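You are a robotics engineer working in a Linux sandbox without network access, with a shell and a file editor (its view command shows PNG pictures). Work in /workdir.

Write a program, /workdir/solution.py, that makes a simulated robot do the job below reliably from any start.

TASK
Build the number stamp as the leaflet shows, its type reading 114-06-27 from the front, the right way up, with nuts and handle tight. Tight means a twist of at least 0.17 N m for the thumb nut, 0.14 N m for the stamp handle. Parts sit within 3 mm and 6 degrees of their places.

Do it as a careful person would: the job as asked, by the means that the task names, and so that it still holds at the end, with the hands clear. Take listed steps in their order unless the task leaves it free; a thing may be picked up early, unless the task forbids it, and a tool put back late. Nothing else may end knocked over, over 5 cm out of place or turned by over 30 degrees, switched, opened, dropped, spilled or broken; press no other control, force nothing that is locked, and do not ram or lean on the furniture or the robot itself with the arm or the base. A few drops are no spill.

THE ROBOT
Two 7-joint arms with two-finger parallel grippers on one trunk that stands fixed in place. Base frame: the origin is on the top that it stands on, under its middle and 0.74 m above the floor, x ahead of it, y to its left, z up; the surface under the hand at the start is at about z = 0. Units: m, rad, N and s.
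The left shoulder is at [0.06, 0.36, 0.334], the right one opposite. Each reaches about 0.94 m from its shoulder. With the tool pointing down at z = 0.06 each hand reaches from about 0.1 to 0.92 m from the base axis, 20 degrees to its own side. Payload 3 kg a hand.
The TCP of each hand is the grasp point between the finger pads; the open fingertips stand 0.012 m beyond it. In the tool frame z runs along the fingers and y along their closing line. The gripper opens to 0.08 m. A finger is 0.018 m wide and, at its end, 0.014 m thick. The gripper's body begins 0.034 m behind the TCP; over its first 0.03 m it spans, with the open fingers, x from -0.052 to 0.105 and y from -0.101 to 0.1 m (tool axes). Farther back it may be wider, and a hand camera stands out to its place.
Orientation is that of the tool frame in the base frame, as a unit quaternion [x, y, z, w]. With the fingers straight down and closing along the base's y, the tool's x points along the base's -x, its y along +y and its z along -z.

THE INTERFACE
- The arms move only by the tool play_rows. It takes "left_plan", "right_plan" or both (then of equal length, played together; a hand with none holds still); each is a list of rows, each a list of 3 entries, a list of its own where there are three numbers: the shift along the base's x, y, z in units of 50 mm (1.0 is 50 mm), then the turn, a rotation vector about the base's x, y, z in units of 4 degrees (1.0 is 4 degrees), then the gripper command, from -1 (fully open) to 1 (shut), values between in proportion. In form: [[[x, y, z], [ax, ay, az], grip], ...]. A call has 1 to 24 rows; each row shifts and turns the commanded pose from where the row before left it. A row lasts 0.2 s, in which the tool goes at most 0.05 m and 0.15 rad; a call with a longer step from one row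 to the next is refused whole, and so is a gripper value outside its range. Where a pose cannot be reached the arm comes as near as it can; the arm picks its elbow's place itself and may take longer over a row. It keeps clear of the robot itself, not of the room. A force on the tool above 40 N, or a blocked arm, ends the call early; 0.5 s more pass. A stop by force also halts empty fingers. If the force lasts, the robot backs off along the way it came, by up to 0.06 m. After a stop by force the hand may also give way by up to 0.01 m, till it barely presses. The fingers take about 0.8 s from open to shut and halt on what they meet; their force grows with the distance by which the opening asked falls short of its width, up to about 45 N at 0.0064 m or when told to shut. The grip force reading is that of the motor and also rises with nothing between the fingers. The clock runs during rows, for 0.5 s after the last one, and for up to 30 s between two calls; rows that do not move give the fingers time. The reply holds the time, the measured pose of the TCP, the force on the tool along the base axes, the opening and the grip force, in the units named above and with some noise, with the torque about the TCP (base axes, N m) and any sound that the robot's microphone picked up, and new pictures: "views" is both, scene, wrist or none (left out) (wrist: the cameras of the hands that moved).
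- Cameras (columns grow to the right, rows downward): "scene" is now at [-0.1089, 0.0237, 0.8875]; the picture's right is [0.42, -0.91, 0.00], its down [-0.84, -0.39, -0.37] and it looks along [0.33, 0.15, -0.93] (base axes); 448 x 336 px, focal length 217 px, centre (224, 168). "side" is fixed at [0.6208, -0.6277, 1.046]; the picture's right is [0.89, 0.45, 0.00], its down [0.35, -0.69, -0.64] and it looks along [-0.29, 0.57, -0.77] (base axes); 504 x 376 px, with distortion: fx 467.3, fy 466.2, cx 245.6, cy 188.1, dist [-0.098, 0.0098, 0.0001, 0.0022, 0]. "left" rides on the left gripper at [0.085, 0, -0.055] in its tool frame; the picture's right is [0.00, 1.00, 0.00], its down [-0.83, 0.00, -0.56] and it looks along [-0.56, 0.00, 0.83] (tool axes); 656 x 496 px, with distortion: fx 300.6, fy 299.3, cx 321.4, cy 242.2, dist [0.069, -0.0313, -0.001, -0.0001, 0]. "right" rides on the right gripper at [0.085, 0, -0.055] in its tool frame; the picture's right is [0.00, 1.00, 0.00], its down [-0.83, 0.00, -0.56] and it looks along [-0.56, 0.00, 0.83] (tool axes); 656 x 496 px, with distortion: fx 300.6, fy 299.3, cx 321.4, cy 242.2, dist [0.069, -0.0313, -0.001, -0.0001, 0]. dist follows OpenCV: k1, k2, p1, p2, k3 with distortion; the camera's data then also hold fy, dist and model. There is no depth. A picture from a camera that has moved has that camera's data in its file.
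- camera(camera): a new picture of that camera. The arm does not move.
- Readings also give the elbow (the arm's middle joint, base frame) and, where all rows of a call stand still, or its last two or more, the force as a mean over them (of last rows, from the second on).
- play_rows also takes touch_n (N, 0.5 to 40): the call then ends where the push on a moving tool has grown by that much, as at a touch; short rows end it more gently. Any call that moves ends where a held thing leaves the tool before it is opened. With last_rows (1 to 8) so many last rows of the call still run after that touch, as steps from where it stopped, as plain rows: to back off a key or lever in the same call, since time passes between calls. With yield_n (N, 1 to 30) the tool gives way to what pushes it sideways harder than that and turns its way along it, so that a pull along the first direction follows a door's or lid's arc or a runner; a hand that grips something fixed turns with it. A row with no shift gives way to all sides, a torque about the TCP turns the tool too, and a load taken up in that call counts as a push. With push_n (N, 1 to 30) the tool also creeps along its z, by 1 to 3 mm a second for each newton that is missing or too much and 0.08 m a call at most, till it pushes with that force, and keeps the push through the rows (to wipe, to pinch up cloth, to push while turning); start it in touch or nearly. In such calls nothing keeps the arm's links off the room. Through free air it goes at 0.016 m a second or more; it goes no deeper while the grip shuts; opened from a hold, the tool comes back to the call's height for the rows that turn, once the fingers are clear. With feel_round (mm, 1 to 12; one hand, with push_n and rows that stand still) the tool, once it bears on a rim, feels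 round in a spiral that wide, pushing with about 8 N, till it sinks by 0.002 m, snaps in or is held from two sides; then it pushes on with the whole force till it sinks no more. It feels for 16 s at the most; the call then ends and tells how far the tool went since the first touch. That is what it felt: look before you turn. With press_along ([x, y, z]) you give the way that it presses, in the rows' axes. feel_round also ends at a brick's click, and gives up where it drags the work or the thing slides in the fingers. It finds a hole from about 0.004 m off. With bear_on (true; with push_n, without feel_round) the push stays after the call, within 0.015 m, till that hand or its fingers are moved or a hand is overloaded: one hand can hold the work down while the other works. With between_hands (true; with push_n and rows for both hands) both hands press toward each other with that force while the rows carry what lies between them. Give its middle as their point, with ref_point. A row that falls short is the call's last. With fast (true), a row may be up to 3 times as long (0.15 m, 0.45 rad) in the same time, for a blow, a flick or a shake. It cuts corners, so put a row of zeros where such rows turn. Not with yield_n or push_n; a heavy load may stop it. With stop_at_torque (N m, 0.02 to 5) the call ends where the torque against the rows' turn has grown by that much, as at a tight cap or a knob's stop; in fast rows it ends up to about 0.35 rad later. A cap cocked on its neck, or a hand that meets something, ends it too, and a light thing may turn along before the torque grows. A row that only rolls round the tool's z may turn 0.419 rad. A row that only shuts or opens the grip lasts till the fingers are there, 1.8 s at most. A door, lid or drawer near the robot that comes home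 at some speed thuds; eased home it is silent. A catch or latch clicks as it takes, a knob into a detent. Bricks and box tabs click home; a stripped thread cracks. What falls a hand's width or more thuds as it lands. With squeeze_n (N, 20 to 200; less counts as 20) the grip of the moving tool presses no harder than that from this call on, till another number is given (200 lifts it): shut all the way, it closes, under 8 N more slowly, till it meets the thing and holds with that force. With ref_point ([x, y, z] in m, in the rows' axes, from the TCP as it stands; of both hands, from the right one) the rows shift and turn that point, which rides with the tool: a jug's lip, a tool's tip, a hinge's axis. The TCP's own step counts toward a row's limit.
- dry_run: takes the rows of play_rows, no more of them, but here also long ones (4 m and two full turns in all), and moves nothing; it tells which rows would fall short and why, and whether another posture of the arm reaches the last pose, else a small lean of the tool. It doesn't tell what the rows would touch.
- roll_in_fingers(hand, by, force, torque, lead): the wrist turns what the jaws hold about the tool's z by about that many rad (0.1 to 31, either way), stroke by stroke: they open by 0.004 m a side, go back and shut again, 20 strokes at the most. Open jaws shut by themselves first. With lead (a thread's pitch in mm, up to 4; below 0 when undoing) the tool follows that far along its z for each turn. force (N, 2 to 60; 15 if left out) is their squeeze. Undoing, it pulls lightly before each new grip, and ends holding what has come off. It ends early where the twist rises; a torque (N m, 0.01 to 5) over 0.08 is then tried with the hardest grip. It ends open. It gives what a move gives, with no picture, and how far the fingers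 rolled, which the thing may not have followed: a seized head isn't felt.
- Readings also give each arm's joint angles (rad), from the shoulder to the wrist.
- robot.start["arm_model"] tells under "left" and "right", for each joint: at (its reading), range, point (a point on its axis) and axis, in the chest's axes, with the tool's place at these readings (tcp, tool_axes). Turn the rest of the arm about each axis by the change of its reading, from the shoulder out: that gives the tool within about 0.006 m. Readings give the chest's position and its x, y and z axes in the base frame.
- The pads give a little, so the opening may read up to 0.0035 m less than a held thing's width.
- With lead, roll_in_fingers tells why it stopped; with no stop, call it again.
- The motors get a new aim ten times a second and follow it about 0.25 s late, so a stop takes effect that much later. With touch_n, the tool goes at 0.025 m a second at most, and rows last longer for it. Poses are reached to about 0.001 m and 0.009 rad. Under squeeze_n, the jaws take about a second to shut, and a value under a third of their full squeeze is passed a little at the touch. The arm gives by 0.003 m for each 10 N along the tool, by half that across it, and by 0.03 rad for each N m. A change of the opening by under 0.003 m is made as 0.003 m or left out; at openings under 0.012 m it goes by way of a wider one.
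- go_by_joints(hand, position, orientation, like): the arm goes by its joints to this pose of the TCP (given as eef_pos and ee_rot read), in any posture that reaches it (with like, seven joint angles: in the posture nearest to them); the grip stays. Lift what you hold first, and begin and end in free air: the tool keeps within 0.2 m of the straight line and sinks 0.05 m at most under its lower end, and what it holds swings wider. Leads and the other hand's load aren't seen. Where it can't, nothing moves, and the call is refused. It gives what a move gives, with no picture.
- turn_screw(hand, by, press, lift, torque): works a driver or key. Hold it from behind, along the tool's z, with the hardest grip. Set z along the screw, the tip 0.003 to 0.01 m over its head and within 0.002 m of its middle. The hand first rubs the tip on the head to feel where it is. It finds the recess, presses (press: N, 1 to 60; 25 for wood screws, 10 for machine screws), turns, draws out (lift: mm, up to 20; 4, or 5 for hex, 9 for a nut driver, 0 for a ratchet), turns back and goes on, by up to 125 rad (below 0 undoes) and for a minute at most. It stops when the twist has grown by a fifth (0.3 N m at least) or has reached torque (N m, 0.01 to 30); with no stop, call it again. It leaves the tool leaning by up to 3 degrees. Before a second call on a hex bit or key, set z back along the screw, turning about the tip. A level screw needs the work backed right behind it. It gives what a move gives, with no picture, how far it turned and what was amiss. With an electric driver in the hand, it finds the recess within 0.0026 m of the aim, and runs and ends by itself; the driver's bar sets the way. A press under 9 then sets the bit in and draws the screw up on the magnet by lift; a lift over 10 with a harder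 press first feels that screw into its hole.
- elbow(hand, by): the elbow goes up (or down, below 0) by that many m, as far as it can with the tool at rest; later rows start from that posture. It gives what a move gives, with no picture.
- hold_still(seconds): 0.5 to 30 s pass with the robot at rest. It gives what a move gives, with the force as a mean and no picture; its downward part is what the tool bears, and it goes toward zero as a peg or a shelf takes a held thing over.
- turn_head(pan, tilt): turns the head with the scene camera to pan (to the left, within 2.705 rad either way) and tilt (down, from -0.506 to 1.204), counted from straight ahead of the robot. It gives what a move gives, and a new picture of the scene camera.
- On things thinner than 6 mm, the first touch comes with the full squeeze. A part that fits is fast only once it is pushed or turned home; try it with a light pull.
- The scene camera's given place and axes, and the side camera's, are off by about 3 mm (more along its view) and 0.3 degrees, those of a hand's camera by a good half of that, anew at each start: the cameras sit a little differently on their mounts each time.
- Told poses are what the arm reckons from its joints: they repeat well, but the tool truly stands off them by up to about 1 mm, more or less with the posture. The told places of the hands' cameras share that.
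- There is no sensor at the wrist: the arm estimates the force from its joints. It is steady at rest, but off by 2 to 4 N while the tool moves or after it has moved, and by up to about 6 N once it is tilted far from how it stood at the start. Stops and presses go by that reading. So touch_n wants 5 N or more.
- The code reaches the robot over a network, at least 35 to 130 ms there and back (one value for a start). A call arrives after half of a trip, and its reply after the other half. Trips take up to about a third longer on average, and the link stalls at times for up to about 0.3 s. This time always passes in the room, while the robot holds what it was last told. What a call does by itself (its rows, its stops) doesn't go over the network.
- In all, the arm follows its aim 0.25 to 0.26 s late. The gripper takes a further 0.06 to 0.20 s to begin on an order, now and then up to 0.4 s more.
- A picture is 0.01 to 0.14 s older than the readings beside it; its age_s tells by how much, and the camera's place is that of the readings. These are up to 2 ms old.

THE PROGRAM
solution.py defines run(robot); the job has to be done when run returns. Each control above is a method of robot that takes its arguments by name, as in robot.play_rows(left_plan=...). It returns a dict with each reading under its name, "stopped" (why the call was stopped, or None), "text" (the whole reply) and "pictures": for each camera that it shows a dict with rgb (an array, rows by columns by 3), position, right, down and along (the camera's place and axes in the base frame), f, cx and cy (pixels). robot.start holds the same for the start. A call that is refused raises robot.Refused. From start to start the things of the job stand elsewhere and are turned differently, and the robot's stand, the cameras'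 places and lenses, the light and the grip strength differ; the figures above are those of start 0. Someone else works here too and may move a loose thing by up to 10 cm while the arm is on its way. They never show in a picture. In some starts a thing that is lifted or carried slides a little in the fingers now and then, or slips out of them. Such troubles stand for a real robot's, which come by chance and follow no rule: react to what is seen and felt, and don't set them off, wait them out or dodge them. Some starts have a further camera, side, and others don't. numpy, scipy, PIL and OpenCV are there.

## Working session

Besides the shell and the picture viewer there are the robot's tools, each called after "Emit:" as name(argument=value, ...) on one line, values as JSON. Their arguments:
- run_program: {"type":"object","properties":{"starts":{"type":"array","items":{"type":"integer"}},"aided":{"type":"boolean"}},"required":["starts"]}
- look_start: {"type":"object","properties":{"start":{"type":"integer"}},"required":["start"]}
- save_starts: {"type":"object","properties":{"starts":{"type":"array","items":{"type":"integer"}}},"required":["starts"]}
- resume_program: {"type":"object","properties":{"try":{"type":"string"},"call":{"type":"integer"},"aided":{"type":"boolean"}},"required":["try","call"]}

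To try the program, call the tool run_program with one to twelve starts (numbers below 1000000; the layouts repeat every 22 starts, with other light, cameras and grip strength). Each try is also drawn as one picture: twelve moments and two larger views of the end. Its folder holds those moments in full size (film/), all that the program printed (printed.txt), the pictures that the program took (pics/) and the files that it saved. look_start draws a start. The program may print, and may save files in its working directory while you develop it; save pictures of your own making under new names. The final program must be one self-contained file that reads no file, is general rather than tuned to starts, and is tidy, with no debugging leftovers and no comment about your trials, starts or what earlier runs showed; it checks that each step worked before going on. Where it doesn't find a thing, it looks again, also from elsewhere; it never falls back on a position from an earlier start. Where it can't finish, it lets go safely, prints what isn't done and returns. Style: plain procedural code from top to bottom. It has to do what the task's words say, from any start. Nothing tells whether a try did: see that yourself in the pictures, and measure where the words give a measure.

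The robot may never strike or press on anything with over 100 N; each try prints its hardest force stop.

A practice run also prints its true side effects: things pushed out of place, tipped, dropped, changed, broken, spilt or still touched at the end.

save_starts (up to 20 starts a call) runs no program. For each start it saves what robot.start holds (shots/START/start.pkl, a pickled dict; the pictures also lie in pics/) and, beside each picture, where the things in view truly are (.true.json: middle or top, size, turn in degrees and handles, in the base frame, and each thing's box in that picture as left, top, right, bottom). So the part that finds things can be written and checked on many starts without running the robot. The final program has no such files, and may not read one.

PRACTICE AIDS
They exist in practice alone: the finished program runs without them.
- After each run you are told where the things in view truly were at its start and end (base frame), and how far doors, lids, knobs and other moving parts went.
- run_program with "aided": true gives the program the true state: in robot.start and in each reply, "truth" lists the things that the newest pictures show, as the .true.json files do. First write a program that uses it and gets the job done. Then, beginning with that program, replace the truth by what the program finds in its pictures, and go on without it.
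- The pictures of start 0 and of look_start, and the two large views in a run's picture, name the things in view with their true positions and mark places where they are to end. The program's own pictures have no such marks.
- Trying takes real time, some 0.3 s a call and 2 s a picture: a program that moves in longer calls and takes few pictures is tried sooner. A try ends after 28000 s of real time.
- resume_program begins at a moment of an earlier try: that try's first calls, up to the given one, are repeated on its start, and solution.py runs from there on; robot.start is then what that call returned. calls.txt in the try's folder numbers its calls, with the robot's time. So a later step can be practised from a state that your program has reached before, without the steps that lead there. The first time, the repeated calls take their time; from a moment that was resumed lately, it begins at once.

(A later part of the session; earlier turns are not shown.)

```bash
cd /workdir; sed -n 1,420p solution.py
```

```text
"""Builds the number stamp: frame into the jig, nine type, cover, two thumb nuts, handle.

Lengths are in mm and angles in rad. A pose is a 4 x 4 matrix; a box is the matrix that maps the
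cube from -1 to 1 onto it. A part's x runs along its length and its -y points to its front.
"""
import functools
import itertools

import cv2
import numpy as np
from numpy.linalg import inv, norm
from scipy.interpolate import CubicSpline
from scipy.sparse.csgraph import dijkstra
from scipy.spatial.transform import Rotation

state = {}


# ---------------------------------------------------------------- geometry

def spin(axis, angles):
    c, s = np.cos(angles), np.sin(angles)
    i, j = (axis + 1) % 3, (axis + 2) % 3
    M = np.zeros(np.shape(angles) + (4, 4)) + np.eye(4)
    M[..., i, i] = M[..., j, j] = c
    M[..., j, i], M[..., i, j] = s, -s
    return M


def place(x=0.0, y=0.0, z=0.0, yaw=0.0):
    T = spin(2, yaw)
    T[:3, 3] = x, y, z
    return T


def nudge(step):
    """The pose made of a shift and a rotation vector, or such poses for many steps."""
    T = spin(2, 0 * step[..., 0])
    T[..., :3, 3] = step[..., :3]
    T[..., :3, :3] = Rotation.from_rotvec(step[..., 3:].reshape(-1, 3)).as_matrix().reshape(T[..., :3, :3].shape)
    return T


def difference(start, goal):
    """The shift and the rotation vector, in base axes, that lead from one pose to another."""
    turn = Rotation.from_matrix(goal[:3, :3] @ start[:3, :3].T).as_rotvec()
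    return goal[:3, 3] - start[:3, 3], turn


def carry(T, points):
    return np.asarray(points, float) @ T[:3, :3].T + T[:3, 3]


def yaw_of(T):
    return np.arctan2(T[1, 0], T[0, 0])


def lean_of(T):
    return np.arccos(np.clip(T[2, 2], -1, 1))


def raised(T, height):
    return place(z=height) @ T


def boxes(*spans):
    """Boxes from spans given as x0, x1, y0, y1, z0, z1."""
    ends = np.array(spans, float).reshape(-1, 3, 2)
    M = np.zeros((len(ends), 4, 4)) + np.eye(4)
    M[:, :3, 3] = ends.mean(2)
    M[:, [0, 1, 2], [0, 1, 2]] = np.abs(np.diff(ends)[..., 0]) / 2
    return M


def corners(solids):
    cube = np.array(list(itertools.product((-1, 1), (-1, 1), (-1, 1), (1,))), float)
    return (cube @ np.swapaxes(solids, -1, -2))[..., :3]


def lowest(solids):
    return (solids[..., 2, 3] - np.abs(solids[..., 2, :3]).sum(-1)).min(-1)


def point_gap(points, solids):
    """Each point's distance from the nearest box."""
    gap = np.full(points.shape[:-1], np.inf)
    for solid in solids:
        half = norm(solid[:3, :3], axis=0)
        outside = np.maximum(np.abs((points - solid[:3, 3]) @ (solid[:3, :3] / half)) - half, 0)
        gap = np.minimum(gap, norm(outside, axis=-1))
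    return gap


def box_gap(moving, solids, enough=30.0):
    """For each set of moving boxes, its least separation from the fixed boxes, up to enough."""
    flat = moving.reshape(-1, 4, 4)
    gap = np.full(len(flat), enough)
    reach = norm(flat[:, :3, :3], axis=(1, 2))
    for solid in solids:
        near = point_gap(flat[:, :3, 3], [solid]) < reach + enough
        A = np.swapaxes(flat[near, :3, :3], 1, 2)
        B = np.broadcast_to(solid[:3, :3].T, A.shape)
        axes = np.concatenate([A, B, np.cross(A[:, :, None], B[:, None] + 1e-6).reshape(-1, 9, 3)], 1)
        axes = axes / (norm(axes, axis=2, keepdims=True) + 1e-12)
        apart = np.abs(axes @ (flat[near, :3, 3] - solid[:3, 3])[..., None])[..., 0]
        apart -= np.abs(axes @ np.swapaxes(np.concatenate([A, B], 1), 1, 2)).sum(2)
        gap[near] = np.minimum(gap[near], apart.max(1))
    return gap.reshape(moving.shape[:-2]).min(-1)


# ---------------------------------------------------------------- the arms

OTHER = {"left": "right", "right": "left"}
MIRROR = {"left": -1.0, "right": 1.0}
JOINT_MIN = np.array([-2.862, -1.728, -2.862, 0.105, -2.862, -0.576, -3.648])
JOINT_MAX = np.array([2.862, 1.728, 2.862, 3.037, 2.862, 3.124, 2.077])
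PARKED = np.array([0.0, -0.9, 0.0, 1.9, 0.0, 1.7, -0.3])
UPPER_ARM, ELBOW, FOREARM, WRIST, TOOL = 316.0, 82.5, 384.0, 88.0, 207.0
FINGERTIP = 12.0
DOWN = spin(1, np.pi)
BALLS = np.array([  # link, x, y, z, radius
    (0, 0, -75, 0, 56), (0, 0, -25, -40, 60), (0, 0, 0, -110, 60), (0, 0, 0, -170, 60),
    (1, 0, 30, 0, 56), (1, 0, 80, 0, 56), (1, 0, 20, 60, 60), (1, 0, 0, 120, 60), (1, 0, 0, 170, 60),
    (2, 0, 0, -80, 60), (2, 80, 45, 0, 62), (3, 0, -45, 0, 62), (3, -80, 0, 80, 60),
    (4, 0, 0, -220, 60), (4, 0, 50, -180, 45), (4, 0, 80, -130, 35), (4, 0, 90, -80, 35),
    (4, 0, 30, 0, 55), (4, 0, 82, 0, 50), (5, 0, -9, 0, 50), (5, -85, 0, -35, 47), (5, -85, 0, 5, 47),
    (6, 0, 0, -137, 47), (6, 0, 0, -75, 45), (6, 0, 65, -105, 36), (6, 0, -65, -105, 36),
    (6, 0, 75, -60, 30), (6, 0, -75, -60, 30), (6, 82, 0, -60, 30), (6, 0, 38, -10, 22), (6, 0, -38, -10, 22)])
LINK, RADIUS = BALLS[:, 0], BALLS[:, 4]
MAST = np.array([(0, 0, 35, 55), (0, 0, 95, 45), (-60, 0, 110, 35), (25, 0, 110, 32)]
                + [(20 - 0.21 * z, 0, z, 24) for z in range(150, 900, 40)])


def shoulder(hand):
    return np.array([60.0, -360.0 * MIRROR[hand], 334.0])


def link_poses(hand, Q):
    """The poses of the seven links for each row of joint angles; the last one is the tool's."""
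    Q = np.atleast_2d(Q)
    steps = [shoulder(hand), (0, 0, 0), (0, 0, UPPER_ARM), (ELBOW, 0, 0), (-ELBOW, 0, FOREARM), (0, 0, 0),
             (-WRIST, 0, TOOL)]
    T, chain = np.eye(4), []
    for k, step in enumerate(steps):
        T = T @ place(*step) @ (spin(1, Q[:, k]) if k % 2 else spin(2, MIRROR[hand] * Q[:, k]))
        chain.append(T)
    return np.stack(chain, 1)


def postures(hand, T):
    """All joint angles that put the tool at a pose, sampled over the last joint's range."""
    s = MIRROR[hand]
    q7 = np.linspace(JOINT_MIN[6], JOINT_MAX[6], 160)
    wrist = T @ spin(2, -s * q7) @ place(WRIST, 0, -TOOL)
    reach = np.einsum("nji,nj->ni", wrist[:, :3, :3], wrist[:, :3, 3] - shoulder(hand))
    upper, fore = np.hypot(UPPER_ARM, ELBOW), np.hypot(FOREARM, ELBOW)
    with np.errstate(invalid="ignore"):
        q4 = np.arccos(((reach ** 2).sum(1) - upper ** 2 - fore ** 2) / (2 * upper * fore))
        q4 += np.arctan2(ELBOW, UPPER_ARM) + np.arctan2(ELBOW, FOREARM)
        seen = spin(1, -q4)[:, :3, :3] @ [ELBOW, 0, UPPER_ARM] + [-ELBOW, 0, FOREARM]
        spread = np.arccos(seen[:, 2] / np.hypot(reach[:, 0], reach[:, 2]))
    found = []
    for bend, flip in itertools.product((1, -1), (1, -1)):
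        q6 = (bend * spread - np.arctan2(reach[:, 0], reach[:, 2]) + 1.5) % (2 * np.pi) - 1.5
        w = np.einsum("nij,nj->ni", spin(1, q6)[:, :3, :3], reach) * np.sign(seen[:, :1])
        q5 = np.arctan2(-w[:, 1], w[:, 0])
        R = wrist @ spin(1, -q6) @ spin(2, -q5) @ spin(1, -q4)
        q1 = np.arctan2(flip * R[:, 1, 2], flip * R[:, 0, 2])
        q2 = flip * np.arccos(np.clip(R[:, 2, 2], -1, 1))
        q3 = np.arctan2(flip * R[:, 2, 1], -flip * R[:, 2, 0])
        found.append(np.stack([s * q1, q2, s * q3, q4, s * q5, q6, q7], 1))
    Q = np.concatenate(found)
    return Q[np.all((Q > JOINT_MIN + 0.02) & (Q < JOINT_MAX - 0.02), axis=1)]


def ball_centres(links):
    own = links[:, LINK]
    return np.einsum("nkij,kj->nki", own[..., :3, :3], BALLS[:, 1:4]) + own[..., :3, 3]


def foot_balls(hand):
    x, y, _ = shoulder(hand)
    return np.array([(x, y, 50, 80), (x - 90, y, 50, 75)])


def arm_balls(hand, q):
    return np.vstack([np.c_[ball_centres(link_poses(hand, q))[0], RADIUS], foot_balls(hand)])


def ball_gap(centres, radii, others):
    gaps = norm(centres[:, :, None] - others[..., None, :, :3], axis=3) - radii[:, None] - others[..., None, :, 3]
    return gaps.min((1, 2))


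def arm_room(hand, Q, solids, other_q=PARKED):
    """By how much each posture exceeds the distances to keep from the robot, the bench and the boxes."""
    centres = ball_centres(link_poses(hand, Q))
    outer, inner, arm = LINK >= 4, LINK <= 1, (LINK >= 2) & (BALLS[:, 3] < -100) | (LINK >= 2) & (LINK <= 5)
    own = np.concatenate([centres[:, inner], np.broadcast_to(RADIUS[inner, None], (len(centres), inner.sum(), 1))], 2)
    return np.min([
        ball_gap(centres[:, ~inner], RADIUS[~inner], arm_balls(OTHER[hand], other_q)) - 42,
        ball_gap(centres[:, ~inner], RADIUS[~inner], MAST) - 20,
        ball_gap(centres[:, outer], RADIUS[outer], own) - 44,
        ball_gap(centres[:, outer], RADIUS[outer], foot_balls(hand)) - 15,
        (np.minimum(point_gap(centres[:, arm], solids), centres[:, arm, 2]) - RADIUS[arm]).min(1) - 15], axis=0)


def finger_boxes(opening, stroke=0.0, margin=0.0):
    """The room that the fingers take from an opening on to one that is wider by the stroke."""
    return boxes(*[(-width - margin, width + margin, s * opening / 2, s * ((opening + stroke) / 2 + thickness + margin), z0, z1)
                   for s in (1, -1)
                   for width, thickness, z0, z1 in ((9, 15, -7, FINGERTIP), (10.5, 22, -17, -7), (12, 28, -34, -17))])


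BODY = boxes((-26, 26, -102, 102, -130, -34), (-53, 45, -45, 45, -130, -43), (45, 107, -22, 22, -95, -46))


# ---------------------------------------------------------------- moving

ROLL_STEP = 0.4  # how far the tool rolls about its axis in a row
LOOSE_TOP = 50.0  # whatever lies on the bench is lower than this
ROOM = boxes((670, 900, -1200, 1200, -100, 1200), (-300, 900, 800, 1200, 0, 290), (-300, 900, -1200, -800, 0, 290))
UNSEEN_LEAFLET = boxes((360, 720, -700, 700, 0, 272))


def call(name, **arguments):
    """Calls the robot and keeps its reply. A part that has left the fingers is noted as missing there."""
    reading = state["reading"] = getattr(state["robot"], name)(**arguments)
    for hand, (part, in_hand) in list(state["held"].items()):
        if opening(hand) < 2 or "held thing" in (reading["stopped"] or ""):
            state["missing"][part] = tool_pose(hand) @ in_hand
            del state["held"][hand]
    return reading


def tool_pose(hand):
    T = place(*1000 * np.array(state["reading"][hand + "_eef_pos"]))
    T[:3, :3] = Rotation.from_quat(state["reading"][hand + "_ee_rot"]).as_matrix()
    return T


def joints(hand):
    return np.array(state["reading"][hand + "_joint angles"], float)


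def opening(hand):
    return 1000 * state["reading"][hand + "_opening"]


def rows_to(hand, goal, pace):
    shift, turn = difference(tool_pose(hand), goal)
    count = int(max(1, np.ceil(norm(shift) / pace), np.ceil(norm(turn) / 0.12)))
    return [[list(shift / count / 50), list(np.degrees(turn) / count / 4), state["grip"][hand]]] * count


def glide(hand, goal, pace=20.0, **options):
    """Moves the tool straight to a pose, by pace mm a row. Tells whether nothing stopped it."""
    rows = rows_to(hand, goal, pace)
    for first in range(0, len(rows), 24):
        if call("play_rows", **{hand + "_plan": rows[first:first + 24]}, **options)["stopped"]:
            return False
    return True


def in_reach(hand, rows):
    return "fall short" not in state["robot"].dry_run(**{hand + "_plan": rows[:24]})["text"]


def stand(hand, count, **options):
    return call("play_rows", **{hand + "_plan": [[[0, 0, 0], [0, 0, 0], state["grip"][hand]]] * count}, **options)


def set_jaws(hand, width, **options):
    state["grip"][hand] = float(np.clip(1 - width / 40, -1, 1))
    stand(hand, 2, **options)


def obstacles(*left_out):
    solids = [ROOM] if "leaflet" in state["places"] else [ROOM, UNSEEN_LEAFLET]
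    solids += [T @ shape(name)["solids"] for name, T in state["places"].items() if name not in left_out]
    return np.concatenate(solids)


def tool_solids(hand):
    solids = [BODY, finger_boxes(opening(hand))]
    if hand in state["held"]:
        name, in_hand = state["held"][hand]
        solids.append(in_hand @ shape(name)["solids"])
    return np.concatenate(solids)


def roomy_postures(hand, T, solids):
    """The postures at a pose that keep their distances, and what each costs."""
    Q = postures(hand, T)
    elbow = link_poses(hand, Q)[:, 3]
    cramped = np.maximum(0.45 - np.minimum(Q - JOINT_MIN, JOINT_MAX - Q), 0)
    cost = (np.abs(elbow[:, 2, 1]) + 5 * (cramped ** 2).sum(1) + 0.1 * np.abs(Q[:, 2])
            + 0.5 * np.maximum(np.abs(Q[:, 4]) - 1.6, 0) + (650 - elbow[:, 2, 3]) / 400)
    order = np.argsort(cost)[:90:2]
    Q, cost = Q[order], cost[order]
    room = arm_room(hand, Q, solids) if len(Q) else cost
    return Q[room > -8], (cost + 0.03 * np.maximum(25 - room, 0) + 0.15 * np.maximum(6 - room, 0))[room > -8]


def postures_along(hand, poses, solids):
    """The roomy postures at the first pose from which the arm can go on through the others, with their costs."""
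    Q, cost = roomy_postures(hand, poses[0], solids)
    if len(Q) and len(poses) > 1:
        onward, onward_cost = postures_along(hand, poses[1:], solids)
        apart = np.abs(Q[:, None] - onward).max(2)
        cost = (cost + np.where(apart < 0.7, onward_cost + apart, np.inf).min(1, initial=np.inf)) / 2
    return Q[cost < np.inf], cost[cost < np.inf]


def stroke_rows(hand, Q, way, solids):
    """From each posture, by how many rows the tool can roll about its axis while all joints share the motion."""
    path = [np.atleast_2d(Q)]
    for _ in range(12):
        links = link_poses(hand, path[-1])
        axes = np.where(np.arange(7)[:, None] % 2, links[..., :3, 1], MIRROR[hand] * links[..., :3, 2])
        motions = np.concatenate([axes, np.cross(axes, links[:, 6:, :3, 3] - links[..., :3, 3]) / 1000], 2)
        path.append(path[-1] + way * ROLL_STEP * (links[:, 6:, :3, 2] @ np.linalg.pinv(motions)[:, :3])[:, 0])
    path = np.array(path)
    spare = np.minimum(path - JOINT_MIN, JOINT_MAX - path)
    room = arm_room(hand, path.reshape(-1, 7), solids).reshape(len(path), -1)
    free = (spare > np.minimum([0.17] * 6 + [0.3], spare[0] - 0.002)).all(2) & (room > np.minimum(-8, room[0] - 1))
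    return np.cumprod(free[1:], 0).sum(0)


def detour(Q, q):
    """What it costs to go from one posture to another."""
    return ((Q - q) ** 2) @ [0.06, 0.06, 0.06, 0.06, 0.1, 0.1, 0.01]


def clearances(hand, Q, solids):
    """For each posture, what is spare over the bench, beside the boxes, from the robot, for the arm and in a long part's tilt."""
    tools, carried = link_poses(hand, Q)[:, 6], tool_solids(hand)
    moving = tools[:, None] @ carried
    robot = np.vstack([MAST, arm_balls(OTHER[hand], joints(OTHER[hand])), arm_balls(hand, PARKED)[[2, 3, -2, -1]]])
    robot_seen = np.einsum("nij,kj->nki", inv(tools)[:, :3], np.c_[robot[:, :3], np.ones(len(robot))])
    name, in_hand = state["held"].get(hand, (None, np.eye(4)))
    return np.array([lowest(moving) - LOOSE_TOP - 8, box_gap(moving, solids) - 15,
                     (point_gap(robot_seen, carried) - robot[:, 3]).min(1) - 15,
                     arm_room(hand, Q, solids, joints(OTHER[hand])),
                     ((tools @ in_hand)[:, 2, 2] - 0.93) * 200 * (name in ("frame", "cover"))])


def leg_is_free(hand, q0, q1, solids):
    """Whether the straight way through joint space keeps as clear of everything as its ends do."""
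    Q = np.linspace(q0, q1, 4 + int(np.abs(q1 - q0).max() / 0.04))
    points = link_poses(hand, Q)[:, 6, :3, 3]
    if norm(points - np.linspace(points[0], points[-1], len(Q)), axis=1).max() > 170:
        return False
    if points[:, 2].min() < min(points[0, 2], points[-1, 2]) - 35:
        return False
    return all(room.min() >= min(0, room[0] - 3, room[-1] - 3) for room in clearances(hand, Q, solids))


def waypoints(hand, start, goal, solids):
    """Postures through which a route might lead: above its ends, in the open and scattered between."""
    found = [[swing, -0.3, 0, 2.25, 0, 1.19, start[6] + share * (goal[6] - start[6])]
             for swing, share in itertools.product((-0.5, 0.2, 0.8), (0, 0.5, 1))]
    for q in (start, goal):
        T = link_poses(hand, q)[0, 6]
        for shift in ((0, 0, 40), (0, 0, 100), (0, 0, 180), (60, 0, 60), (80, 0, 150), (-60, 0, 150)):
            Q = postures(hand, place(*shift) @ T)
            found += list(Q[np.argsort(norm(Q - q, axis=1))[:1]])
    T = link_poses(hand, start)[0, 6]
    shift, turn = difference(T, link_poses(hand, goal)[0, 6])
    for share, way_round in itertools.product((0.25, 0.5, 0.75), (turn, turn - 2 * np.pi * turn / (norm(turn) + 1e-9))):
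        Q = postures(hand, place(*T[:3, 3] + share * shift) @ nudge(np.r_[0, 0, 20, share * way_round]) @ place(*-T[:3, 3]) @ T)
        found += list(Q[np.argsort(norm(Q - start - share * (goal - start), axis=1))[:1]])
    chance = np.random.default_rng(0)
    scattered = start + chance.uniform(0, 1, (400, 1)) * (goal - start) + chance.normal(0, 0.3, (400, 7))
    scattered = np.clip(scattered, JOINT_MIN + 0.1, JOINT_MAX - 0.1)
    Q = np.vstack([found, scattered[link_poses(hand, scattered)[:, 6, 2, 3] > 130]])
    return Q[clearances(hand, Q, solids).min(0) > -4][:70]


def free_route(hand, goal, barred):
    """The shortest chain of free legs to a posture, leaving out the legs that are barred, or None."""
    start, solids = joints(hand), obstacles()
    if not barred and leg_is_free(hand, start, goal, solids):
        return [goal]
    nodes = np.vstack([start, goal, waypoints(hand, start, goal, solids)])
    heights = link_poses(hand, nodes)[:, 6, 2, 3] / 1000
    lengths = np.abs(nodes[:, None] - nodes).max(2) + 0.5 + heights + heights[:, None]
    for a, b in barred:
        lengths[np.ix_(norm(nodes - a, axis=1) < 0.15, norm(nodes - b, axis=1) < 0.15)] = np.inf
    free = set()
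    for _ in range(400):
        before, route = dijkstra(lengths, indices=0, return_predecessors=True)[1], [1]
        if before[1] < 0:
            break
        while route[0]:
            route.insert(0, before[route[0]])
        for leg in zip(route, route[1:]):
            if leg not in free and not leg_is_free(hand, *nodes[list(leg)], solids):
                lengths[leg] = np.inf
                break
            free.add(leg)
        else:
            return nodes[route[1:]]
    return None


def swing(hand, q, halvings=4):
    """Goes one leg by the joints. What the robot refuses is gone in halves, and a short rest by rows."""
    T = link_poses(hand, q)[0, 6]
    try:
        return not call("go_by_joints", hand=hand, position=list(T[:3, 3] / 1000), like=list(q),
                        orientation=list(Rotation.from_matrix(T[:3, :3]).as_quat()))["stopped"]
    except state["robot"].Refused:
        if np.abs(q - joints(hand)).max() > 0.5:
            return halvings > 0 and swing(hand, (joints(hand) + q) / 2, halvings - 1) and swing(hand, q, halvings - 1)
    return in_reach(hand, rows_to(hand, T, 20)) and glide(hand, T) and np.abs(q - joints(hand)).max() < 0.5


def travel(hand, goal):
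    """Takes the arm to these joint angles round all that is known. Tells whether it got there."""
```

```bash
cd /workdir; sed -n 1330,1700p solution.py
```

```text
    best, limit = None, np.inf
    for roll, yaw, aside in itertools.product(np.radians(range(0, 360, 30)), (0, np.pi), (40, -40)):
        T = place(380, 0, 400) @ spin(0, -MIRROR[giver] * np.pi / 2) @ spin(2, roll)
        G = place(held_at[0, 3] + aside, 0, 10, yaw) @ DOWN
        if box_gap(G @ finger_boxes(30, 20), held_at @ np.concatenate([BODY, finger_boxes(30, 20)])) > 8:
            tools = {giver: T @ held_at, taker: T @ G}
            ways = {hand: postures_along(hand, [tool @ place(z=-back) for back in (70, 0)], obstacles()) for hand, tool in tools.items()}
            cost = abs(G[0, 3]) / 50 + sum(costs.min(initial=np.inf) for _, costs in ways.values())
            if cost < limit:
                best, limit = (G, tools, {hand: {"Q": Q, "costs": costs} for hand, (Q, costs) in ways.items()}), cost
    return best


def guiding(hand, G, width, path, cost, solids):
    """The plan for leading the frame along a path on the bench by one grasp. Its cost is infinite if that can't be done."""
    moving = (path @ G)[:, None] @ np.concatenate([BODY, finger_boxes(width, 10)])
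    if box_gap(moving, solids).min() > 2:
        way = access("frame", hand, path[0], G, width, onward=path[2::2] @ G)
        if way["cost"] < np.inf:
            return {"hand": hand, "G": G, "width": width, "take": way, "put": way, "path": path, "goal": path[-1],
                    "q": way["Q"][way["costs"].argmin()], "cost": cost + way["cost"]}
    return {"cost": np.inf}


def trail(T, end, heading, length):
    """The poses, 20 mm apart, of the frame as it trails behind an end that is pulled in a straight line."""
    start = carry(T, [end, 0, 0])
    angle = yaw_of(spin(2, -heading) @ T @ spin(2, np.pi * (end < 0)))
    return np.array([place(*start, heading) @ place(gone, yaw=2 * np.arctan(np.tan(angle / 2) * np.exp(-gone / 150)))
                     @ place(-abs(end)) @ spin(2, np.pi * (end < 0)) for gone in range(0, length + 1, 20)])


def plan_drag(T, goals, barred):
    """A way to pull the frame, which is too heavy to lift by an end, to where its middle can be gripped, or None."""
    solids, posts = obstacles("frame"), np.vstack([MAST[:1], foot_balls("left"), foot_balls("right")])
    best = {"cost": np.inf}
    for length, end, heading in itertools.product((80, 140, 200, 260), (STUD, -STUD), np.radians(range(0, 360, 20))):
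        path = trail(T, end, heading, length)
        swept = path[1:, None] @ shape("frame")["solids"]
        if (length / 200 > best["cost"] or box_gap(swept, solids).min() < 6 or path[:, 0, 3].min() < min(T[0, 3], 60) - 10
                or (point_gap(posts[:, :3] * [1, 1, 0], swept[:, 0]) < posts[:, 3] + 6).any()):
            continue
        onward = plan_move("frame", path[-1], goals, limit=min(4, best["cost"] - length / 200))
        for (cost, G, width), hand in itertools.product(grasps("end", T) if onward else [], OTHER):
            cost += length / 200 + onward["cost"] - 3
            if G[0, 3] == end and cost < best["cost"] and not is_barred(barred, hand, T @ G):
                best = min(best, guiding(hand, G, width, path, cost, solids), key=lambda plan: plan["cost"])
    return best if "path" in best else None


def rolling(T, lean, solids):
    """The poses of the frame as it is rolled about its length, over whatever is in the way, till it has this lean."""
    roll = np.arctan2(T[2, 1], T[2, 2])
    path, lifts = [T], np.arange(40.0, -30, -1)
    for angle in np.linspace(0, np.sign(roll) * lean - roll, 9)[1:]:
        P = place(*15 * angle * np.cross(T[:3, 0], [0, 0, 1])) @ T @ place(z=7) @ spin(0, angle) @ place(z=-7)
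        moving = np.array([raised(P, lift) for lift in lifts])[:, None] @ shape("frame")["solids"]
        path.append(raised(P, lifts[np.argmax((lowest(moving) < 0) | (box_gap(moving, solids, 1.0) < 0))] + 1.5))


def plan_roll(T, barred):
    """A way to roll the fallen frame by one of its posts till it drops back onto its bottom, or None."""
    solids, ways = obstacles("frame"), []
    for lean in np.arange(0, min(lean_of(T) - 0.2, 1.0), 0.3):
        path = rolling(T, lean, solids)
        for end, z, side, tilt, back in itertools.product((STUD, -STUD), (26, 29, 32), (1, -1), range(0, 360, 6), (0, 4, 8)):
            G = place(end, 0, z, side * np.pi / 2) @ spin(1, np.radians(tilt)) @ DOWN @ place(z=-back)
            if (path @ G)[:, 2, 2].max() < -0.45 and clears_bench(path @ G, 14.6).all():
                ways.append((lean + (z - 26 + back) / 10 + ((path @ G)[[0, -1], 2, 0] ** 2).sum(), G, path))
    best = {"cost": np.inf}
    for (cost, G, path), hand in itertools.product(sorted(ways, key=lambda way: way[0]), OTHER):
        if cost + 1 < best["cost"] and not is_barred(barred, hand, T @ G):
            best = min(best, guiding(hand, G, 14.6, path, cost, solids), key=lambda plan: plan["cost"])
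    return best if "path" in best else None


# ---------------------------------------------------------------- looking round

SURVEY = {"left": [(230, 480, 400), (380, 300, 430), (380, 60, 430), (200, 150, 400)],
          "right": [(230, -480, 400), (380, -300, 430), (200, -170, 400)]}
CONVINCING = {"type": 0.7, "nut": 1.1, "handle": 2.0, "frame": 1.0, "cover": 0.8}  # scores that only the part itself gets
THINGS = ("leaflet", "jig", "rack", "frame", "rest", "cover", "handle", "nut 1", "nut 2")


def looking_at(x, y, distance, yaw=0.0, slant=0.0):
    """The tool's pose that points its camera at a place on the bench."""
    return place(x, y, 0, yaw) @ spin(1, -slant) @ place(z=distance) @ spin(1, 0.598) @ DOWN @ place(-85, 0, 55)


def clear_the_way():
    for hand in OTHER:
        T = tool_pose(hand)
        glide(hand, raised(T, max(0, 345 - T[2, 3])))
        glide(hand, place(min(0, 480 - T[0, 3])) @ tool_pose(hand))
    for hand in sorted(OTHER, key=lambda h: tool_pose(h)[1, 3] * MIRROR[h]):
        park(hand)


def calibrate(hand):
    views = []
    for width in (16, 46, 80):
        set_jaws(hand, width)
        views.append(look(hand))
    state["mount"][hand], _ = camera_mount(views)
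    state["calibrated"].add(hand)


def view_from(hand, T):
    """A list with the view from a pose of the tool, empty if the hand can't get there."""
    if not go_to(hand, T):
        return []
    if hand not in state["calibrated"]:
        calibrate(hand)
    if opening(hand) < 75:
        set_jaws(hand, 80)
    return [look(hand)]


def wide_views():
    hands = sorted(SURVEY, key=lambda hand: bool(state["parked"][hand]))
    return [view for hand in hands for point in SURVEY[hand] for view in view_from(hand, looking_at(*point))]


def close_views(point, count=3):
    """Views down on a place from near by and from different sides, with whichever hand gets there."""
    x, y = np.clip(point[:2], (130, -640), (480, 640))
    hands = sorted(OTHER, key=lambda h: y * MIRROR[h] + 150 * bool(state["parked"][h]))
    views = []
    for (distance, slant), hand, yaw in itertools.product(((225, 0.42), (300, 0.7), (340, 0.25)), hands, (0, 120, -120, 60, -60, 180)):
        if len(views) < count:
            views += view_from(hand, looking_at(x, y, distance, np.radians(yaw), slant))
    return views


def middle_of(name, T):
    return carry(T, extent(name)[0])


def note(name, T):
    """Keeps a thing's pose; the fronts of the jig and the rack are the sides that face the robot."""
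    state["places"][name] = T @ spin(2, np.pi * (name in ("jig", "rack") and T[1, 0] > 0))
    state["missing"].pop(name, None)


def lose(name):
    state["missing"][name] = state["places"].pop(name)


def read_rack(views):
    """Notes the type that stand in the rack's pockets, with their signs."""
    for k, pocket in enumerate(POCKETS):
        name = f"type {k}"
        if name not in state["taken"]:
            T, _ = fit(name, views, state["places"]["rack"] @ pocket, (3, 3, 0, 0, 0, 0), (2, 2, 0, 0, 0, 0.03))
            sign, match, T = read_label(views, T)
            if match > 0.55:
                note(name, T)
                state["signs"][name] = sign
            elif name in state["places"]:
                lose(name)


def survey():
    """Finds the things on the bench. What doesn't show at first is looked for from elsewhere."""
    views = wide_views()
    state["bench"] = bench_region(views)
    for name in THINGS:
        T = find(name, views, state["bench"])
        if T is not None:
            note(name, T)
    for name in ("jig", "rack", "frame", "cover", "handle", "nut 1", "nut 2"):
        if name not in state["places"] and not locate(name):
            return name
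    read_rack(close_views(state["places"]["rack"][:3, 3], 2) or views)
    return None


def search_places(name):
    """Sets of views, each with the region that it covers: round where a part was last, then everywhere."""
    if name in state["missing"]:
        last = middle_of(name, state["missing"][name])
        yield close_views(last), region_about(last, 170)
    yield wide_views(), state["bench"]
    for point in itertools.product((400, 230), (0, 280, -280, 540, -540)):
        yield close_views(point, 2), region_about(point, 190)


def inspect(name, T):
    """Looks closely where a part seems to be. Gives how sure it is to be there, 1 being just enough, and its pose."""
    point = middle_of(name, T)
    views = close_views(point, 4)
    if not views:
        return 0.0, T
    found = hunt(name, views, region_about(point, extent(name)[1].max() + 15))[:2]
    found += [(score - 0.04, P @ OVERTURNED) for score, P in found if name == "cover" and P[2, 3] > 4]
    fits = [(score, *polish(name, views, P)) for score, P in found if score >= found[0][0] - 0.2]
    score, T, met = max(fits, key=lambda fitted: fitted[0] + fitted[2])
    misses = sum(norm(middle_of(name, T) - miss) < 15 for miss in state["misses"])
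    return score / CONVINCING[kind(name)] * min(met / 0.6, 1) * 0.8 ** misses, T


def locate(name):
    """Looks for a thing till it is found. Tells whether it was."""
    best, best_pose = 0.0, None
    for stage, (views, region) in enumerate(search_places(name)):
        if name in ("jig", "rack") or kind(name) == "type" and name not in state["taken"]:
            holder = "jig" if name == "jig" else "rack"
            T = find(holder, views, region)
            if T is not None:
                note(holder, T)
                read_rack(views * (holder == "rack"))
            if name in state["places"]:
                return True
        found = hunt(name, views, region)[:3] if views and kind(name) in CONVINCING else []
        for score, T in found:
            if best < 1.3 and score > 0.5 * CONVINCING[kind(name)]:
                best, best_pose = max((best, best_pose), inspect(name, T), key=lambda found: found[0])
        if best > (1.3, 1.0, 0.85)[min(stage, 2)]:
            note(name, best_pose)
            return True
    return False


# ---------------------------------------------------------------- handling parts

IN_JIG = place(z=17)
LIKE_PLACES = {"frame": (0, -PITCH, PITCH), "cover": range(-28, 29, 4)}  # shifts along a part at which most of its edges fit too


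def shows(name, view, T, met):
    """Whether a view bears out that a part is at a fitted pose: by its edges, and by its label or colour."""
    if is_fallen(name, T) or name == "cover":
        return met > 0.45
    if kind(name) == "type":
        return met > 0.5 and read_label([view], T)[1] > 0.55
    z, _, _, (x0, x1, y0, y1) = LOOKS[kind(name)][:4]
    x, y = np.meshgrid(np.linspace(x0, x1, 12), np.linspace(y0, y1, 6))
    colour = likeness([view], carry(T, np.stack([x, y, 0 * x + z], 2)), name).mean()
    return met > (0.45 if colour > 0.08 else 0.62)


def shift_to_fit(name, view, T, reach):
    """Fits a part that may have been shifted by up to reach and turned a little, but not lifted or tipped."""
    turn = 0 if kind(name) in SCREWED and not is_fallen(name, T) else 0.006 * reach
    return fit(name, [view], T, (reach, reach, 0, 0, 0, turn), (3, 3, 0, 0, 0, turn))


def sight(name, hand):
    """Looks at a part that is thought to be at its known place. Tells whether it is."""
    view = look(hand)
    T, met = shift_to_fit(name, view, state["places"][name], 7)
    if name in LONG:
        along = [shift_to_fit(name, view, T @ place(x), 2) for x in LIKE_PLACES[name]]
        T, met = max(along, key=lambda found: found[1] + 0.3 * (name == "frame") * tab_shows([view], found[0]))
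    if not shows(name, view, T, met):
        state["misses"].append(middle_of(name, T))
        lose(name)
        return False
    if kind(name) == "type" and not is_fallen(name, T):
        sign, _, T = read_label([view], T)
        if sign != state["signs"][name] and name in state["taken"]:
            lose(name)
            name = f"type {len(POCKETS) + len(state['signs'])}"
            state["taken"].add(name)
        state["signs"][name] = sign
    note(name, T)
    return True


def refit_held(hand, view, upright=True):
    """Corrects where the held part sits in the fingers. One that was taken upright is also tried as sunk or swung."""
    name, in_hand = state["held"][hand]
    tool, long = view["tool"], name in LONG
    pads = place(*tool[:3, 3], np.arctan2(-tool[0, 1], tool[1, 1]))
    turn, sway = 0.01 * (kind(name) not in SCREWED), 0.03 * (name == "handle")
    T, met = fit(name, [view], tool @ in_hand, (0,) * 6, (0.3 * long, 1, 1, turn, turn, turn), pads)
    if upright and met < 0.7:
        slid, slid_met = fit(name, [view], tool @ in_hand, (6 * long, 0, 7, 4 * sway, 0.2, 0), (2 * long, 1, 2, 0.01 + sway, 0.05, turn), pads)
        if slid_met > met + 0.2:
            T = slid
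    state["held"][hand], view["held"][name] = (name, inv(tool) @ T), T


def come_over(hand, way):
    """Takes the arm to the handiest of the postures from which it can come down in a way that was planned."""
    return travel(hand, way["Q"][np.argmin(way["costs"] + detour(way["Q"], joints(hand)))])


def let_go(hand, jaws):
    name, in_hand = state["held"].pop(hand)
    note(name, tool_pose(hand) @ in_hand)
    set_jaws(hand, jaws)
    rise(hand)


def take(name, plan):
    """Grips a part as planned. Tells whether it is in the hand, or None where the plan is not to blame."""
    hand, G, planned, sign = plan["hand"], plan["G"], state["places"][name], state["signs"].get(name)
    set_jaws(hand, plan["take"]["jaws"])
    if not travel(hand, plan["q"]):
        return False
    if not sight(name, hand):
        return False
    if name not in state["places"] or state["signs"].get(name) != sign:
        return None
    T = state["places"][name]
    shift, turn = difference(planned, T)
    if norm(shift) > 8 or norm(turn) > 0.15:
        return None
    if not in_reach(hand, rows_to(hand, as_gripped(name, T, plan["width"]) @ G, 8)):
        return False
    glide(hand, place(*18 * plan["take"]["out"]) @ as_gripped(name, T, plan["width"]) @ G, 8)
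    closer, met = shift_to_fit(name, look(hand), T, 2)
    T = as_gripped(name, closer if met > 0.45 else T, plan["width"])
    if glide(hand, place(*3 * plan["take"]["out"]) @ T @ G, 8, touch_n=8):
        glide(hand, T @ G, 2, touch_n=6)
    shift, turn = difference(T @ G, tool_pose(hand))
    if norm(shift) > 3.5 or norm(turn) > 0.06:
        return False
    set_jaws(hand, 0)
    stand(hand, 3)
    if abs(opening(hand) - plan["width"]) > 3.5:
        set_jaws(hand, plan["take"]["jaws"])
        state["misses"].append(middle_of(name, T))
        lose(name)
        return False
    turn = 0 if kind(name) in SCREWED else 0.02
    T, _ = fit(name, [look(hand)], T, (0,) * 6, (1.5, 1.5, 0, 0, 0, turn))
    in_hand = inv(tool_pose(hand)) @ T
    state["held"][hand] = name, in_hand
    state["taken"].add(name)
    del state["places"][name]
    return True


def refit_host(host, view):
    """Corrects the pose of the jig, or of the frame as far as the jig gives it room, and of what is built on it."""
    T, met = fit(host, [view], state["places"][host], (3, 3, 0, 0, 0, 0.01), (2, 2, 0.3 * (host == "frame"), 0, 0, 0.01))
    if met > 0.4 and (host == "jig" or norm(difference(state["places"]["jig"] @ IN_JIG, T)[0]) < 3.5):
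        state["places"][host] = T
        state["places"].update({name: T @ seat for name, seat in state["built"].items()})


def line_up(hand, host, seat, height):
    """Looks at the held part and its host and moves it to a height over its seat. Gives the tool's pose at the seat, or None."""
    view = look(hand)
    refit_held(hand, view)
    name, in_hand = state["held"][hand]
    if name != "frame":
        refit_host(host, view)
    aim = state["places"][host] @ seat @ inv(in_hand)
    if kind(name) in SCREWED and lean_of(view["held"][name]) > 0.06:
        return None
    return aim if in_reach(hand, rows_to(hand, aim, 6)) and glide(hand, raised(aim, height), 6) else None


def sink(hand, aim, entry):
    """Lowers the tool to a pose from the height at which its load enters. Tells whether it got there; else it goes back up."""
    if entry < 5 or glide(hand, raised(aim, 3), 2, touch_n=7):
        glide(hand, raised(aim, -2.5 if entry < 5 else -5), 1, touch_n=7)
    short = tool_pose(hand)[2, 3] - aim[2, 3]
    if short > 2.5:
        glide(hand, raised(tool_pose(hand), entry + 2 - short), 4)
    return short <= 2.5


def insert(hand, host, seat, entry):
    """Puts the held part onto a seat, given in its host's axes. Where it catches on a rim, it is tried a little to each side."""
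    offsets = sorted(itertools.product(range(-2, 3), repeat=2), key=lambda offset: np.hypot(offset[0], 1.5 * offset[1]))
    for count, twist in ((1, 0), (11, 0), (21, 0.005), (21, -0.005)):
```

```bash
cd /workdir; sed -n 1700,2044p solution.py
```

```text
    for count, twist in ((1, 0), (11, 0), (21, 0.005), (21, -0.005)):
        for height in (entry + 7, entry + 2):
            aim = line_up(hand, host, seat, height) if hand in state["held"] else None
            if aim is None:
                return False
        goal = state["places"][host] @ seat
        for x, y in offsets[:count]:
            probe = goal @ place(x, y, 0, twist) @ inv(goal) @ aim
            if x or y or twist:
                glide(hand, raised(probe, entry + 2), 2)
            if sink(hand, probe, entry) or hand not in state["held"]:
                return hand in state["held"]
    return False


def bring(plan, host, seat, entry):
    """Lifts the gripped part and takes it to its seat. Tells whether it is there, and still in the hand."""
    hand = plan["hand"]
    rise(hand)
    return hand in state["held"] and come_over(hand, plan["put"]) and insert(hand, host, seat, entry)


def set_down(hand, plan):
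    """Puts the held part on the bench: where a relay was planned, else on any bare place that the hand can get to."""
    name, in_hand = state["held"][hand]
    fallen = is_fallen(name, plan["start"])
    attitude = plan["start"] if fallen else spin(2, yaw_of(tool_pose(hand) @ in_hand))
    goals = [laid(name, spot, spin(2, turn) @ attitude) for spot in free_spots(name) for turn in (0, 0.8, -0.8, 1.6, -1.6)]
    for goal in [plan["goal"]] * ("direct" not in plan) + goals:
        way = access(name, hand, goal, plan["G"], plan["width"], (0, 3, 6, 11, 16))
        if way["cost"] < np.inf and box_gap(goal @ shape(name)["solids"], obstacles()) > 5 and come_over(hand, way):
            refit_held(hand, look(hand), not fallen)
            aim = raised(goal, way["drop"]) @ inv(state["held"][hand][1])
            if in_reach(hand, rows_to(hand, aim, 8)):
                if glide(hand, raised(aim, 14), 8):
                    glide(hand, raised(aim, -2), 2, touch_n=6)
                if hand in state["held"]:
                    let_go(hand, way["jaws"])
                    note(name, place(*state["places"][name][:2, 3], 0, yaw_of(goal)))
                    if fallen:
                        lose(name)
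        if hand not in state["held"]:
            return
    abandon(hand)


def abandon(hand):
    """Lowers the held part where it is till it touches, and lets go of it."""
    name, T = state["held"][hand][0], tool_pose(hand)
    glide(hand, raised(T, -lowest(T @ tool_solids(hand))), 5, touch_n=6)
    if hand in state["held"]:
        let_go(hand, opening(hand) + 12)
        lose(name)


def drag(hand, plan):
    """Leads the held frame along the bench as planned."""
    offset = place(*difference(plan["path"][0] @ plan["G"], tool_pose(hand))[0])
    for goal in offset @ plan["path"][1:] @ plan["G"]:
        if not (hand in state["held"] and in_reach(hand, rows_to(hand, goal, 7)) and glide(hand, goal, 7)):
            break
    if hand in state["held"]:
        let_go(hand, plan["put"]["jaws"])
        if lean_of(plan["path"][0]) > 0.05:
            lose("frame")


def hand_over(giver, plan):
    """Passes the overturned cover to the other hand, which lays it on the bench the right way up."""
    taker = OTHER[giver]
    rise(giver)
    if giver in state["held"]:
        refit_held(giver, look(giver), False)
    meeting = giver in state["held"] and plan_meeting(giver)
    if not meeting:
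        return
    G, tools, ways = meeting
    set_jaws(taker, 50)
    for hand in (giver, taker):
        arrived = come_over(hand, ways[hand])
        state["parked"][hand] = None
        if not arrived:
            break
    if arrived and glide(giver, tools[giver], 15) and glide(taker, tools[taker], 8, touch_n=10):
        set_jaws(taker, 0)
        stand(taker, 3)
        if giver in state["held"] and abs(opening(taker) - plan["width"]) < 3.5:
            state["held"][taker] = state["held"].pop(giver)[0], inv(G)
    empty = giver if taker in state["held"] else taker
    set_jaws(empty, 50)
    glide(empty, tool_pose(empty) @ place(z=-120 * arrived), 15)
    state["parked"] = dict.fromkeys(OTHER, False)
    if taker in state["held"]:
        set_down(taker, {**plan, "G": G, "start": np.eye(4), "goal": raised(plan["goal"] @ OVERTURNED, -9)})


def shove(name):
    """Presses shut fingers onto a part that can't be gripped where it lies, and slides it toward the open."""
    T, solids = state["places"][name], obstacles(name)
    shifts = np.array([[spin(2, way) @ place(gone) @ spin(2, -way) for gone in (0, 10, 25, 40, 55)] for way in np.radians(ROUND)])
    path = shifts[box_gap((shifts @ T)[:, :, None] @ shape(name)["screens"], solids).sum(1).argmax()]
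    middle = middle_of(name, T)
    top = middle + [0, 0, 50 - 50 * entries(middle[None] + [0, 0, 50], middle * [1, 1, 0], T @ shape(name)["screens"]).min()]
    for hand, yaw in itertools.product(sorted(OTHER, key=lambda h: top[1] * MIRROR[h]), np.radians(range(0, 360, 30))):
        tool = place(*top, yaw) @ DOWN @ place(z=-FINGERTIP)
        Q, costs = postures_along(hand, [raised(tool, 70), tool, path[-1] @ tool], solids)
        if len(Q) and box_gap((path @ tool)[:, None] @ np.concatenate([BODY, finger_boxes(0)]), solids).min() > 0.5:
            set_jaws(hand, 0)
            if come_over(hand, {"Q": Q, "costs": costs}):
                glide(hand, raised(tool, 10), 10, touch_n=6)
                if not glide(hand, raised(tool, -6), 2, touch_n=6):
                    glide(hand, path[-1] @ tool_pose(hand), 4, push_n=7)
                rise(hand)
                return


def is_seated(name, hand, goal):
    """Looks whether a part sits at its goal, a type with its sign the right way up, and notes its pose."""
    view = look(hand)
    if kind(name) == "type":
        sign, match, T = read_label([view], goal, 3)
        seated = sign == state["signs"][name] and match > 0.55 and np.allclose(T, goal)
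    else:
        T, met = fit(name, [view], goal, (2, 2, 0, 0, 0, 0), (2, 2, 2, 0.02, 0.02, 0.03))
        shift, turn = difference(goal, T)
        seated = shows(name, view, T, met) and np.abs(shift).max() < (3.5 if name == "cover" else 2.4) and norm(turn) < 0.07
    note(name, place(*T[:2, 3], goal[2, 3], yaw_of(T)))
    if not seated:
        lose(name)
    return seated


def plan_step(name, goals, barred, plumb):
    """A part's next move: straight to one of its goals where that is handy, else to a better place on the bench.

    A nut or handle that is on its stud may have taken the thread, so it is only gripped anew and never lifted.
    """
    T = state["places"][name]
    if plumb and norm(middle_of(name, T) - middle_of(name, goals[0])) < 9 and lean_of(T) < 0.5:
        note(name, raised(goals[0], T[2, 3] - goals[0][2, 3]))
        plan = plan_move(name, state["places"][name], goals[:1], barred, plumb=True)
        return plan and {**plan, "direct": True, "on stud": True}
    if is_fallen(name, T) and name == "cover":
        return plan_move(name, T, [raised(spot @ OVERTURNED, 9) for spot in free_spots(name)], barred)
    if is_fallen(name, T):
        return plan_roll(T, barred) if name == "frame" else plan_tipping(name, T, barred)
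    plan = None if name == "cover" and abs(T[2, 1]) > 0.05 else plan_move(name, T, goals, barred, 5.5, plumb=plumb)
    if plan:
        return {**plan, "direct": True}
    plans = [plan_relay(name, T, goals, barred, plumb)]
    if name == "frame" and not (plans[0] and plans[0]["cost"] < 4):
        plans.append(plan_drag(T, goals, barred))
    return min(filter(None, plans), key=lambda plan: plan["cost"], default=None)


def deliver(name, host, seats, entry, finish, plumb=False):
    """Brings a part to one of its seats on a host, by way of the bench where need be, and finishes it there."""
    barred, sign, stuck = [], state["signs"].get(name), 0
    for _ in range(24):
        if name not in state["places"] and not locate(name) or state["signs"].get(name) != sign:
            return False
        plan = plan_step(name, [state["places"][host] @ seat for seat in seats], barred, plumb)
        T = state["places"][name]
        if not plan:
            stuck += 1
            if stuck == 6:
                return False
            if stuck > 1 and name in state["taken"] and middle_of(name, T)[2] < 30:
                shove(name)
            lose(name)
            barred.clear()
            continue
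        hand, seat, direct = plan["hand"], inv(state["places"][host]) @ plan["goal"], "direct" in plan
        if direct and name in LONG and come_over(hand, plan["put"]):
            refit_host(host, look(hand))
        taken = take(name, plan)
        if taken is False:
            barred.append((hand, as_gripped(name, T, plan["width"]) @ plan["G"]))
        elif taken and "path" in plan:
            drag(hand, plan)
        elif taken and name == "cover" and is_fallen(name, T):
            hand_over(hand, plan)
        elif taken and direct:
            fitted = "on stud" in plan or bring(plan, host, seat, entry)
            if fitted and finish(name, plan, state["places"][host] @ seat):
                if host == "frame":
                    state["built"][name] = seat
                    note(name, state["places"][host] @ seat)
                return True
            if hand in state["held"] or fitted and plumb:
                barred.append((hand, plan["goal"] @ plan["G"]))
        rise(hand)
        if hand in state["held"]:
            set_down(hand, plan)
    return False


def leave(name, plan, goal):
    let_go(plan["hand"], plan["put"]["jaws"])
    return is_seated(name, plan["hand"], goal)


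# ---------------------------------------------------------------- the job

TEXT = "114-06-27"
TWIST = {"nut": 0.2, "handle": 0.17}  # N m, a little over the 0.17 and 0.14 that count as tight
THREAD = 5.5  # how far a nut or the handle goes down its stud at the most, at 1 mm a turn
TRAVEL = {"nut": 54, "handle": 31}  # how far the jaws turn each, which is farther than its thread goes
FREE_RUN = 20  # from this angle on, the handle may come home within a long stroke
LONG_STROKE, HALF_TURN, SHORT_STROKE = 12, 8, 3  # rows


def roll(hand, way, count=LONG_STROKE):
    """Rolls the upright tool about its axis, clockwise for way 1, by these rows if the wrist has room. Gives the angle."""
    row = [[0, 0, 0], list(way * tool_pose(hand)[:3, 2] * np.degrees(ROLL_STEP) / 4), state["grip"][hand]]
    rows = [row] * min(count, stroke_rows(hand, joints(hand), way, obstacles())[0])
    while rows and not in_reach(hand, rows):
        rows = rows[:-2]
    return ROLL_STEP * len(rows) if rows and not call("play_rows", **{hand + "_plan": rows})["stopped"] else 0.0


def roll_across(hand):
    """Rolls the open jaws back, or on for want of room, so that they close across the frame during a short stroke."""
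    spare = (yaw_of(state["places"]["frame"]) - yaw_of(tool_pose(hand)) - 0.3) % np.pi - 0.1
    back = SHORT_STROKE + int(spare / ROLL_STEP)
    room_back, room_on = (stroke_rows(hand, joints(hand), way, obstacles())[0] for way in (-1, 1))
    if back > room_back and HALF_TURN - back + SHORT_STROKE <= room_on:
        back -= HALF_TURN
    roll(hand, -np.sign(back), abs(back))


def regrip(plan, home, height):
    """Centres the open, upright jaws on a part that is this far above its home and shuts them. Tells whether they meet it."""
    hand = plan["hand"]
    glide(hand, place(*carry(home, [0, 0, plan["G"][2, 3] + height]), yaw_of(tool_pose(hand) @ DOWN)) @ DOWN, 4, touch_n=12)
    set_jaws(hand, 0)
    return abs(opening(hand) - plan["width"]) < 3.5


def run_down(name, plan, home, turned, angle):
    """Turns a part on till the jaws have gone an angle in all. Gives whether the wrist feels it tight, and how far they went.

    Jaws that slip on the round handle would tip the stamp, unless they close across the frame and their strokes are short.
    """
    hand = plan["hand"]
    for count in range(60):
        short = name == "handle" and (turned > FREE_RUN or "on stud" in plan)
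        set_jaws(hand, plan["width"] + 8)
        if short:
            roll_across(hand)
        else:
            roll(hand, -1)
        if not regrip(plan, home, max(0.5, THREAD - 1 - turned / 6)):
            return False, turned
        if turned > angle:
            break
        stroke = roll(hand, 1, SHORT_STROKE if short else LONG_STROKE)
        turned += stroke
        if count > 1 and stroke < 0.7:
            return False, turned
    stopped = call("roll_in_fingers", hand=hand, by=3, force=60, torque=TWIST[kind(name)], lead=1.0)["stopped"]
    return "torque asked for" in (stopped or ""), turned


def screw_home(name, plan, goal):
    """Screws a part that is held on its stud down. Tells whether it is tight and lies on what it clamps."""
    hand, home, turned, angle = plan["hand"], raised(goal, -THREAD), 0.0, TRAVEL[kind(name)]
    del state["held"][hand]
    note(name, home)
    if "on stud" not in plan:
        roll(hand, -1)
        turned = roll(hand, 1)
    for _ in range(4):
        tight, turned = run_down(name, plan, home, turned, angle)
        set_jaws(hand, plan["put"]["jaws"])
        rise(hand)
        view = look(hand)
        T, met = fit(name, [view], raised(home, 3), (0, 0, 5, 0, 0, 0), (0.5, 0.5, 2, 0, 0, 0))
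        gap = T[2, 3] - home[2, 3]
        if tight and gap < 3:
            return True
        if not regrip(plan, home, 2):
            break
        angle = max(angle, turned + 6 + 7 * max(gap, 0))
    set_jaws(hand, plan["put"]["jaws"])
    lose(name)
    return False


def fill(slot):
    """Puts one of the loose type that bear the right sign into a slot of the frame. Tells whether it did."""
    names = [name for name, sign in state["signs"].items() if sign == TEXT[slot] and name not in state["built"]]
    names.sort(key=lambda name: name not in state["places"])
    return any(deliver(name, "frame", [place(PITCH * (slot - 4), 0, -2)], 17, leave) for name in names)


def set_type():
    """Fills the slots from the left, and comes back to those that stay empty. Gives the ones that still are."""
    empty = range(len(TEXT))
    for again in range(3):
        if again and empty:
            read_rack(close_views(state["places"]["rack"][:3, 3]))
        empty = [slot for slot in empty if not fill(slot)]
    return empty


def round_seats(x, z):
    return [place(x, 0, z, yaw) for yaw in np.radians(ROUND)]


def build():
    """Does the leaflet's steps in their order. Gives what is left undone, or None."""
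    clear_the_way()
    missing = survey()
    if missing:
        return f"nothing is built, as the {missing} can't be found"
    if not deliver("frame", "jig", [IN_JIG], 7, leave):
        return "the frame is not in the jig, and nothing is built on it"
    empty = set_type()
    if empty:
        return f"the type {' '.join(TEXT[slot] for slot in empty)}, the cover, the nuts and the handle are not fitted"
    if not deliver("cover", "frame", [place(z=34), place(z=34, yaw=np.pi)], 13, leave):
        return "the cover, the nuts and the handle are not fitted"
    for name, x in (("nut 1", -STUD), ("nut 2", STUD)):
        if not deliver(name, "frame", round_seats(x, 45), 3, screw_home, plumb=True):
            return "the nuts are not both tight, and the handle is not fitted"
    if not deliver("handle", "frame", round_seats(0, 47.5), 3, screw_home, plumb=True):
        return "the handle is not tight"
    return None


def run(robot):
    state.update(robot=robot, reading=robot.start, places={}, missing={}, misses=[], held={}, signs={}, built={},
                 taken=set(), calibrated=set(), grip=dict.fromkeys(OTHER, -1.0), parked=dict.fromkeys(OTHER),
                 mount=dict.fromkeys(OTHER, np.eye(4)))
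    try:
        undone = build()
    except robot.Refused as why:
        undone = f"the stamp is unfinished, as the robot refused a move: {why}"
    print(f"Not done: {undone}." if undone else f"The stamp is built and reads {TEXT}.")
    for hand in list(state["held"]):
        abandon(hand)
    for hand in OTHER:
        if not state["parked"][hand]:
            park(hand)
```

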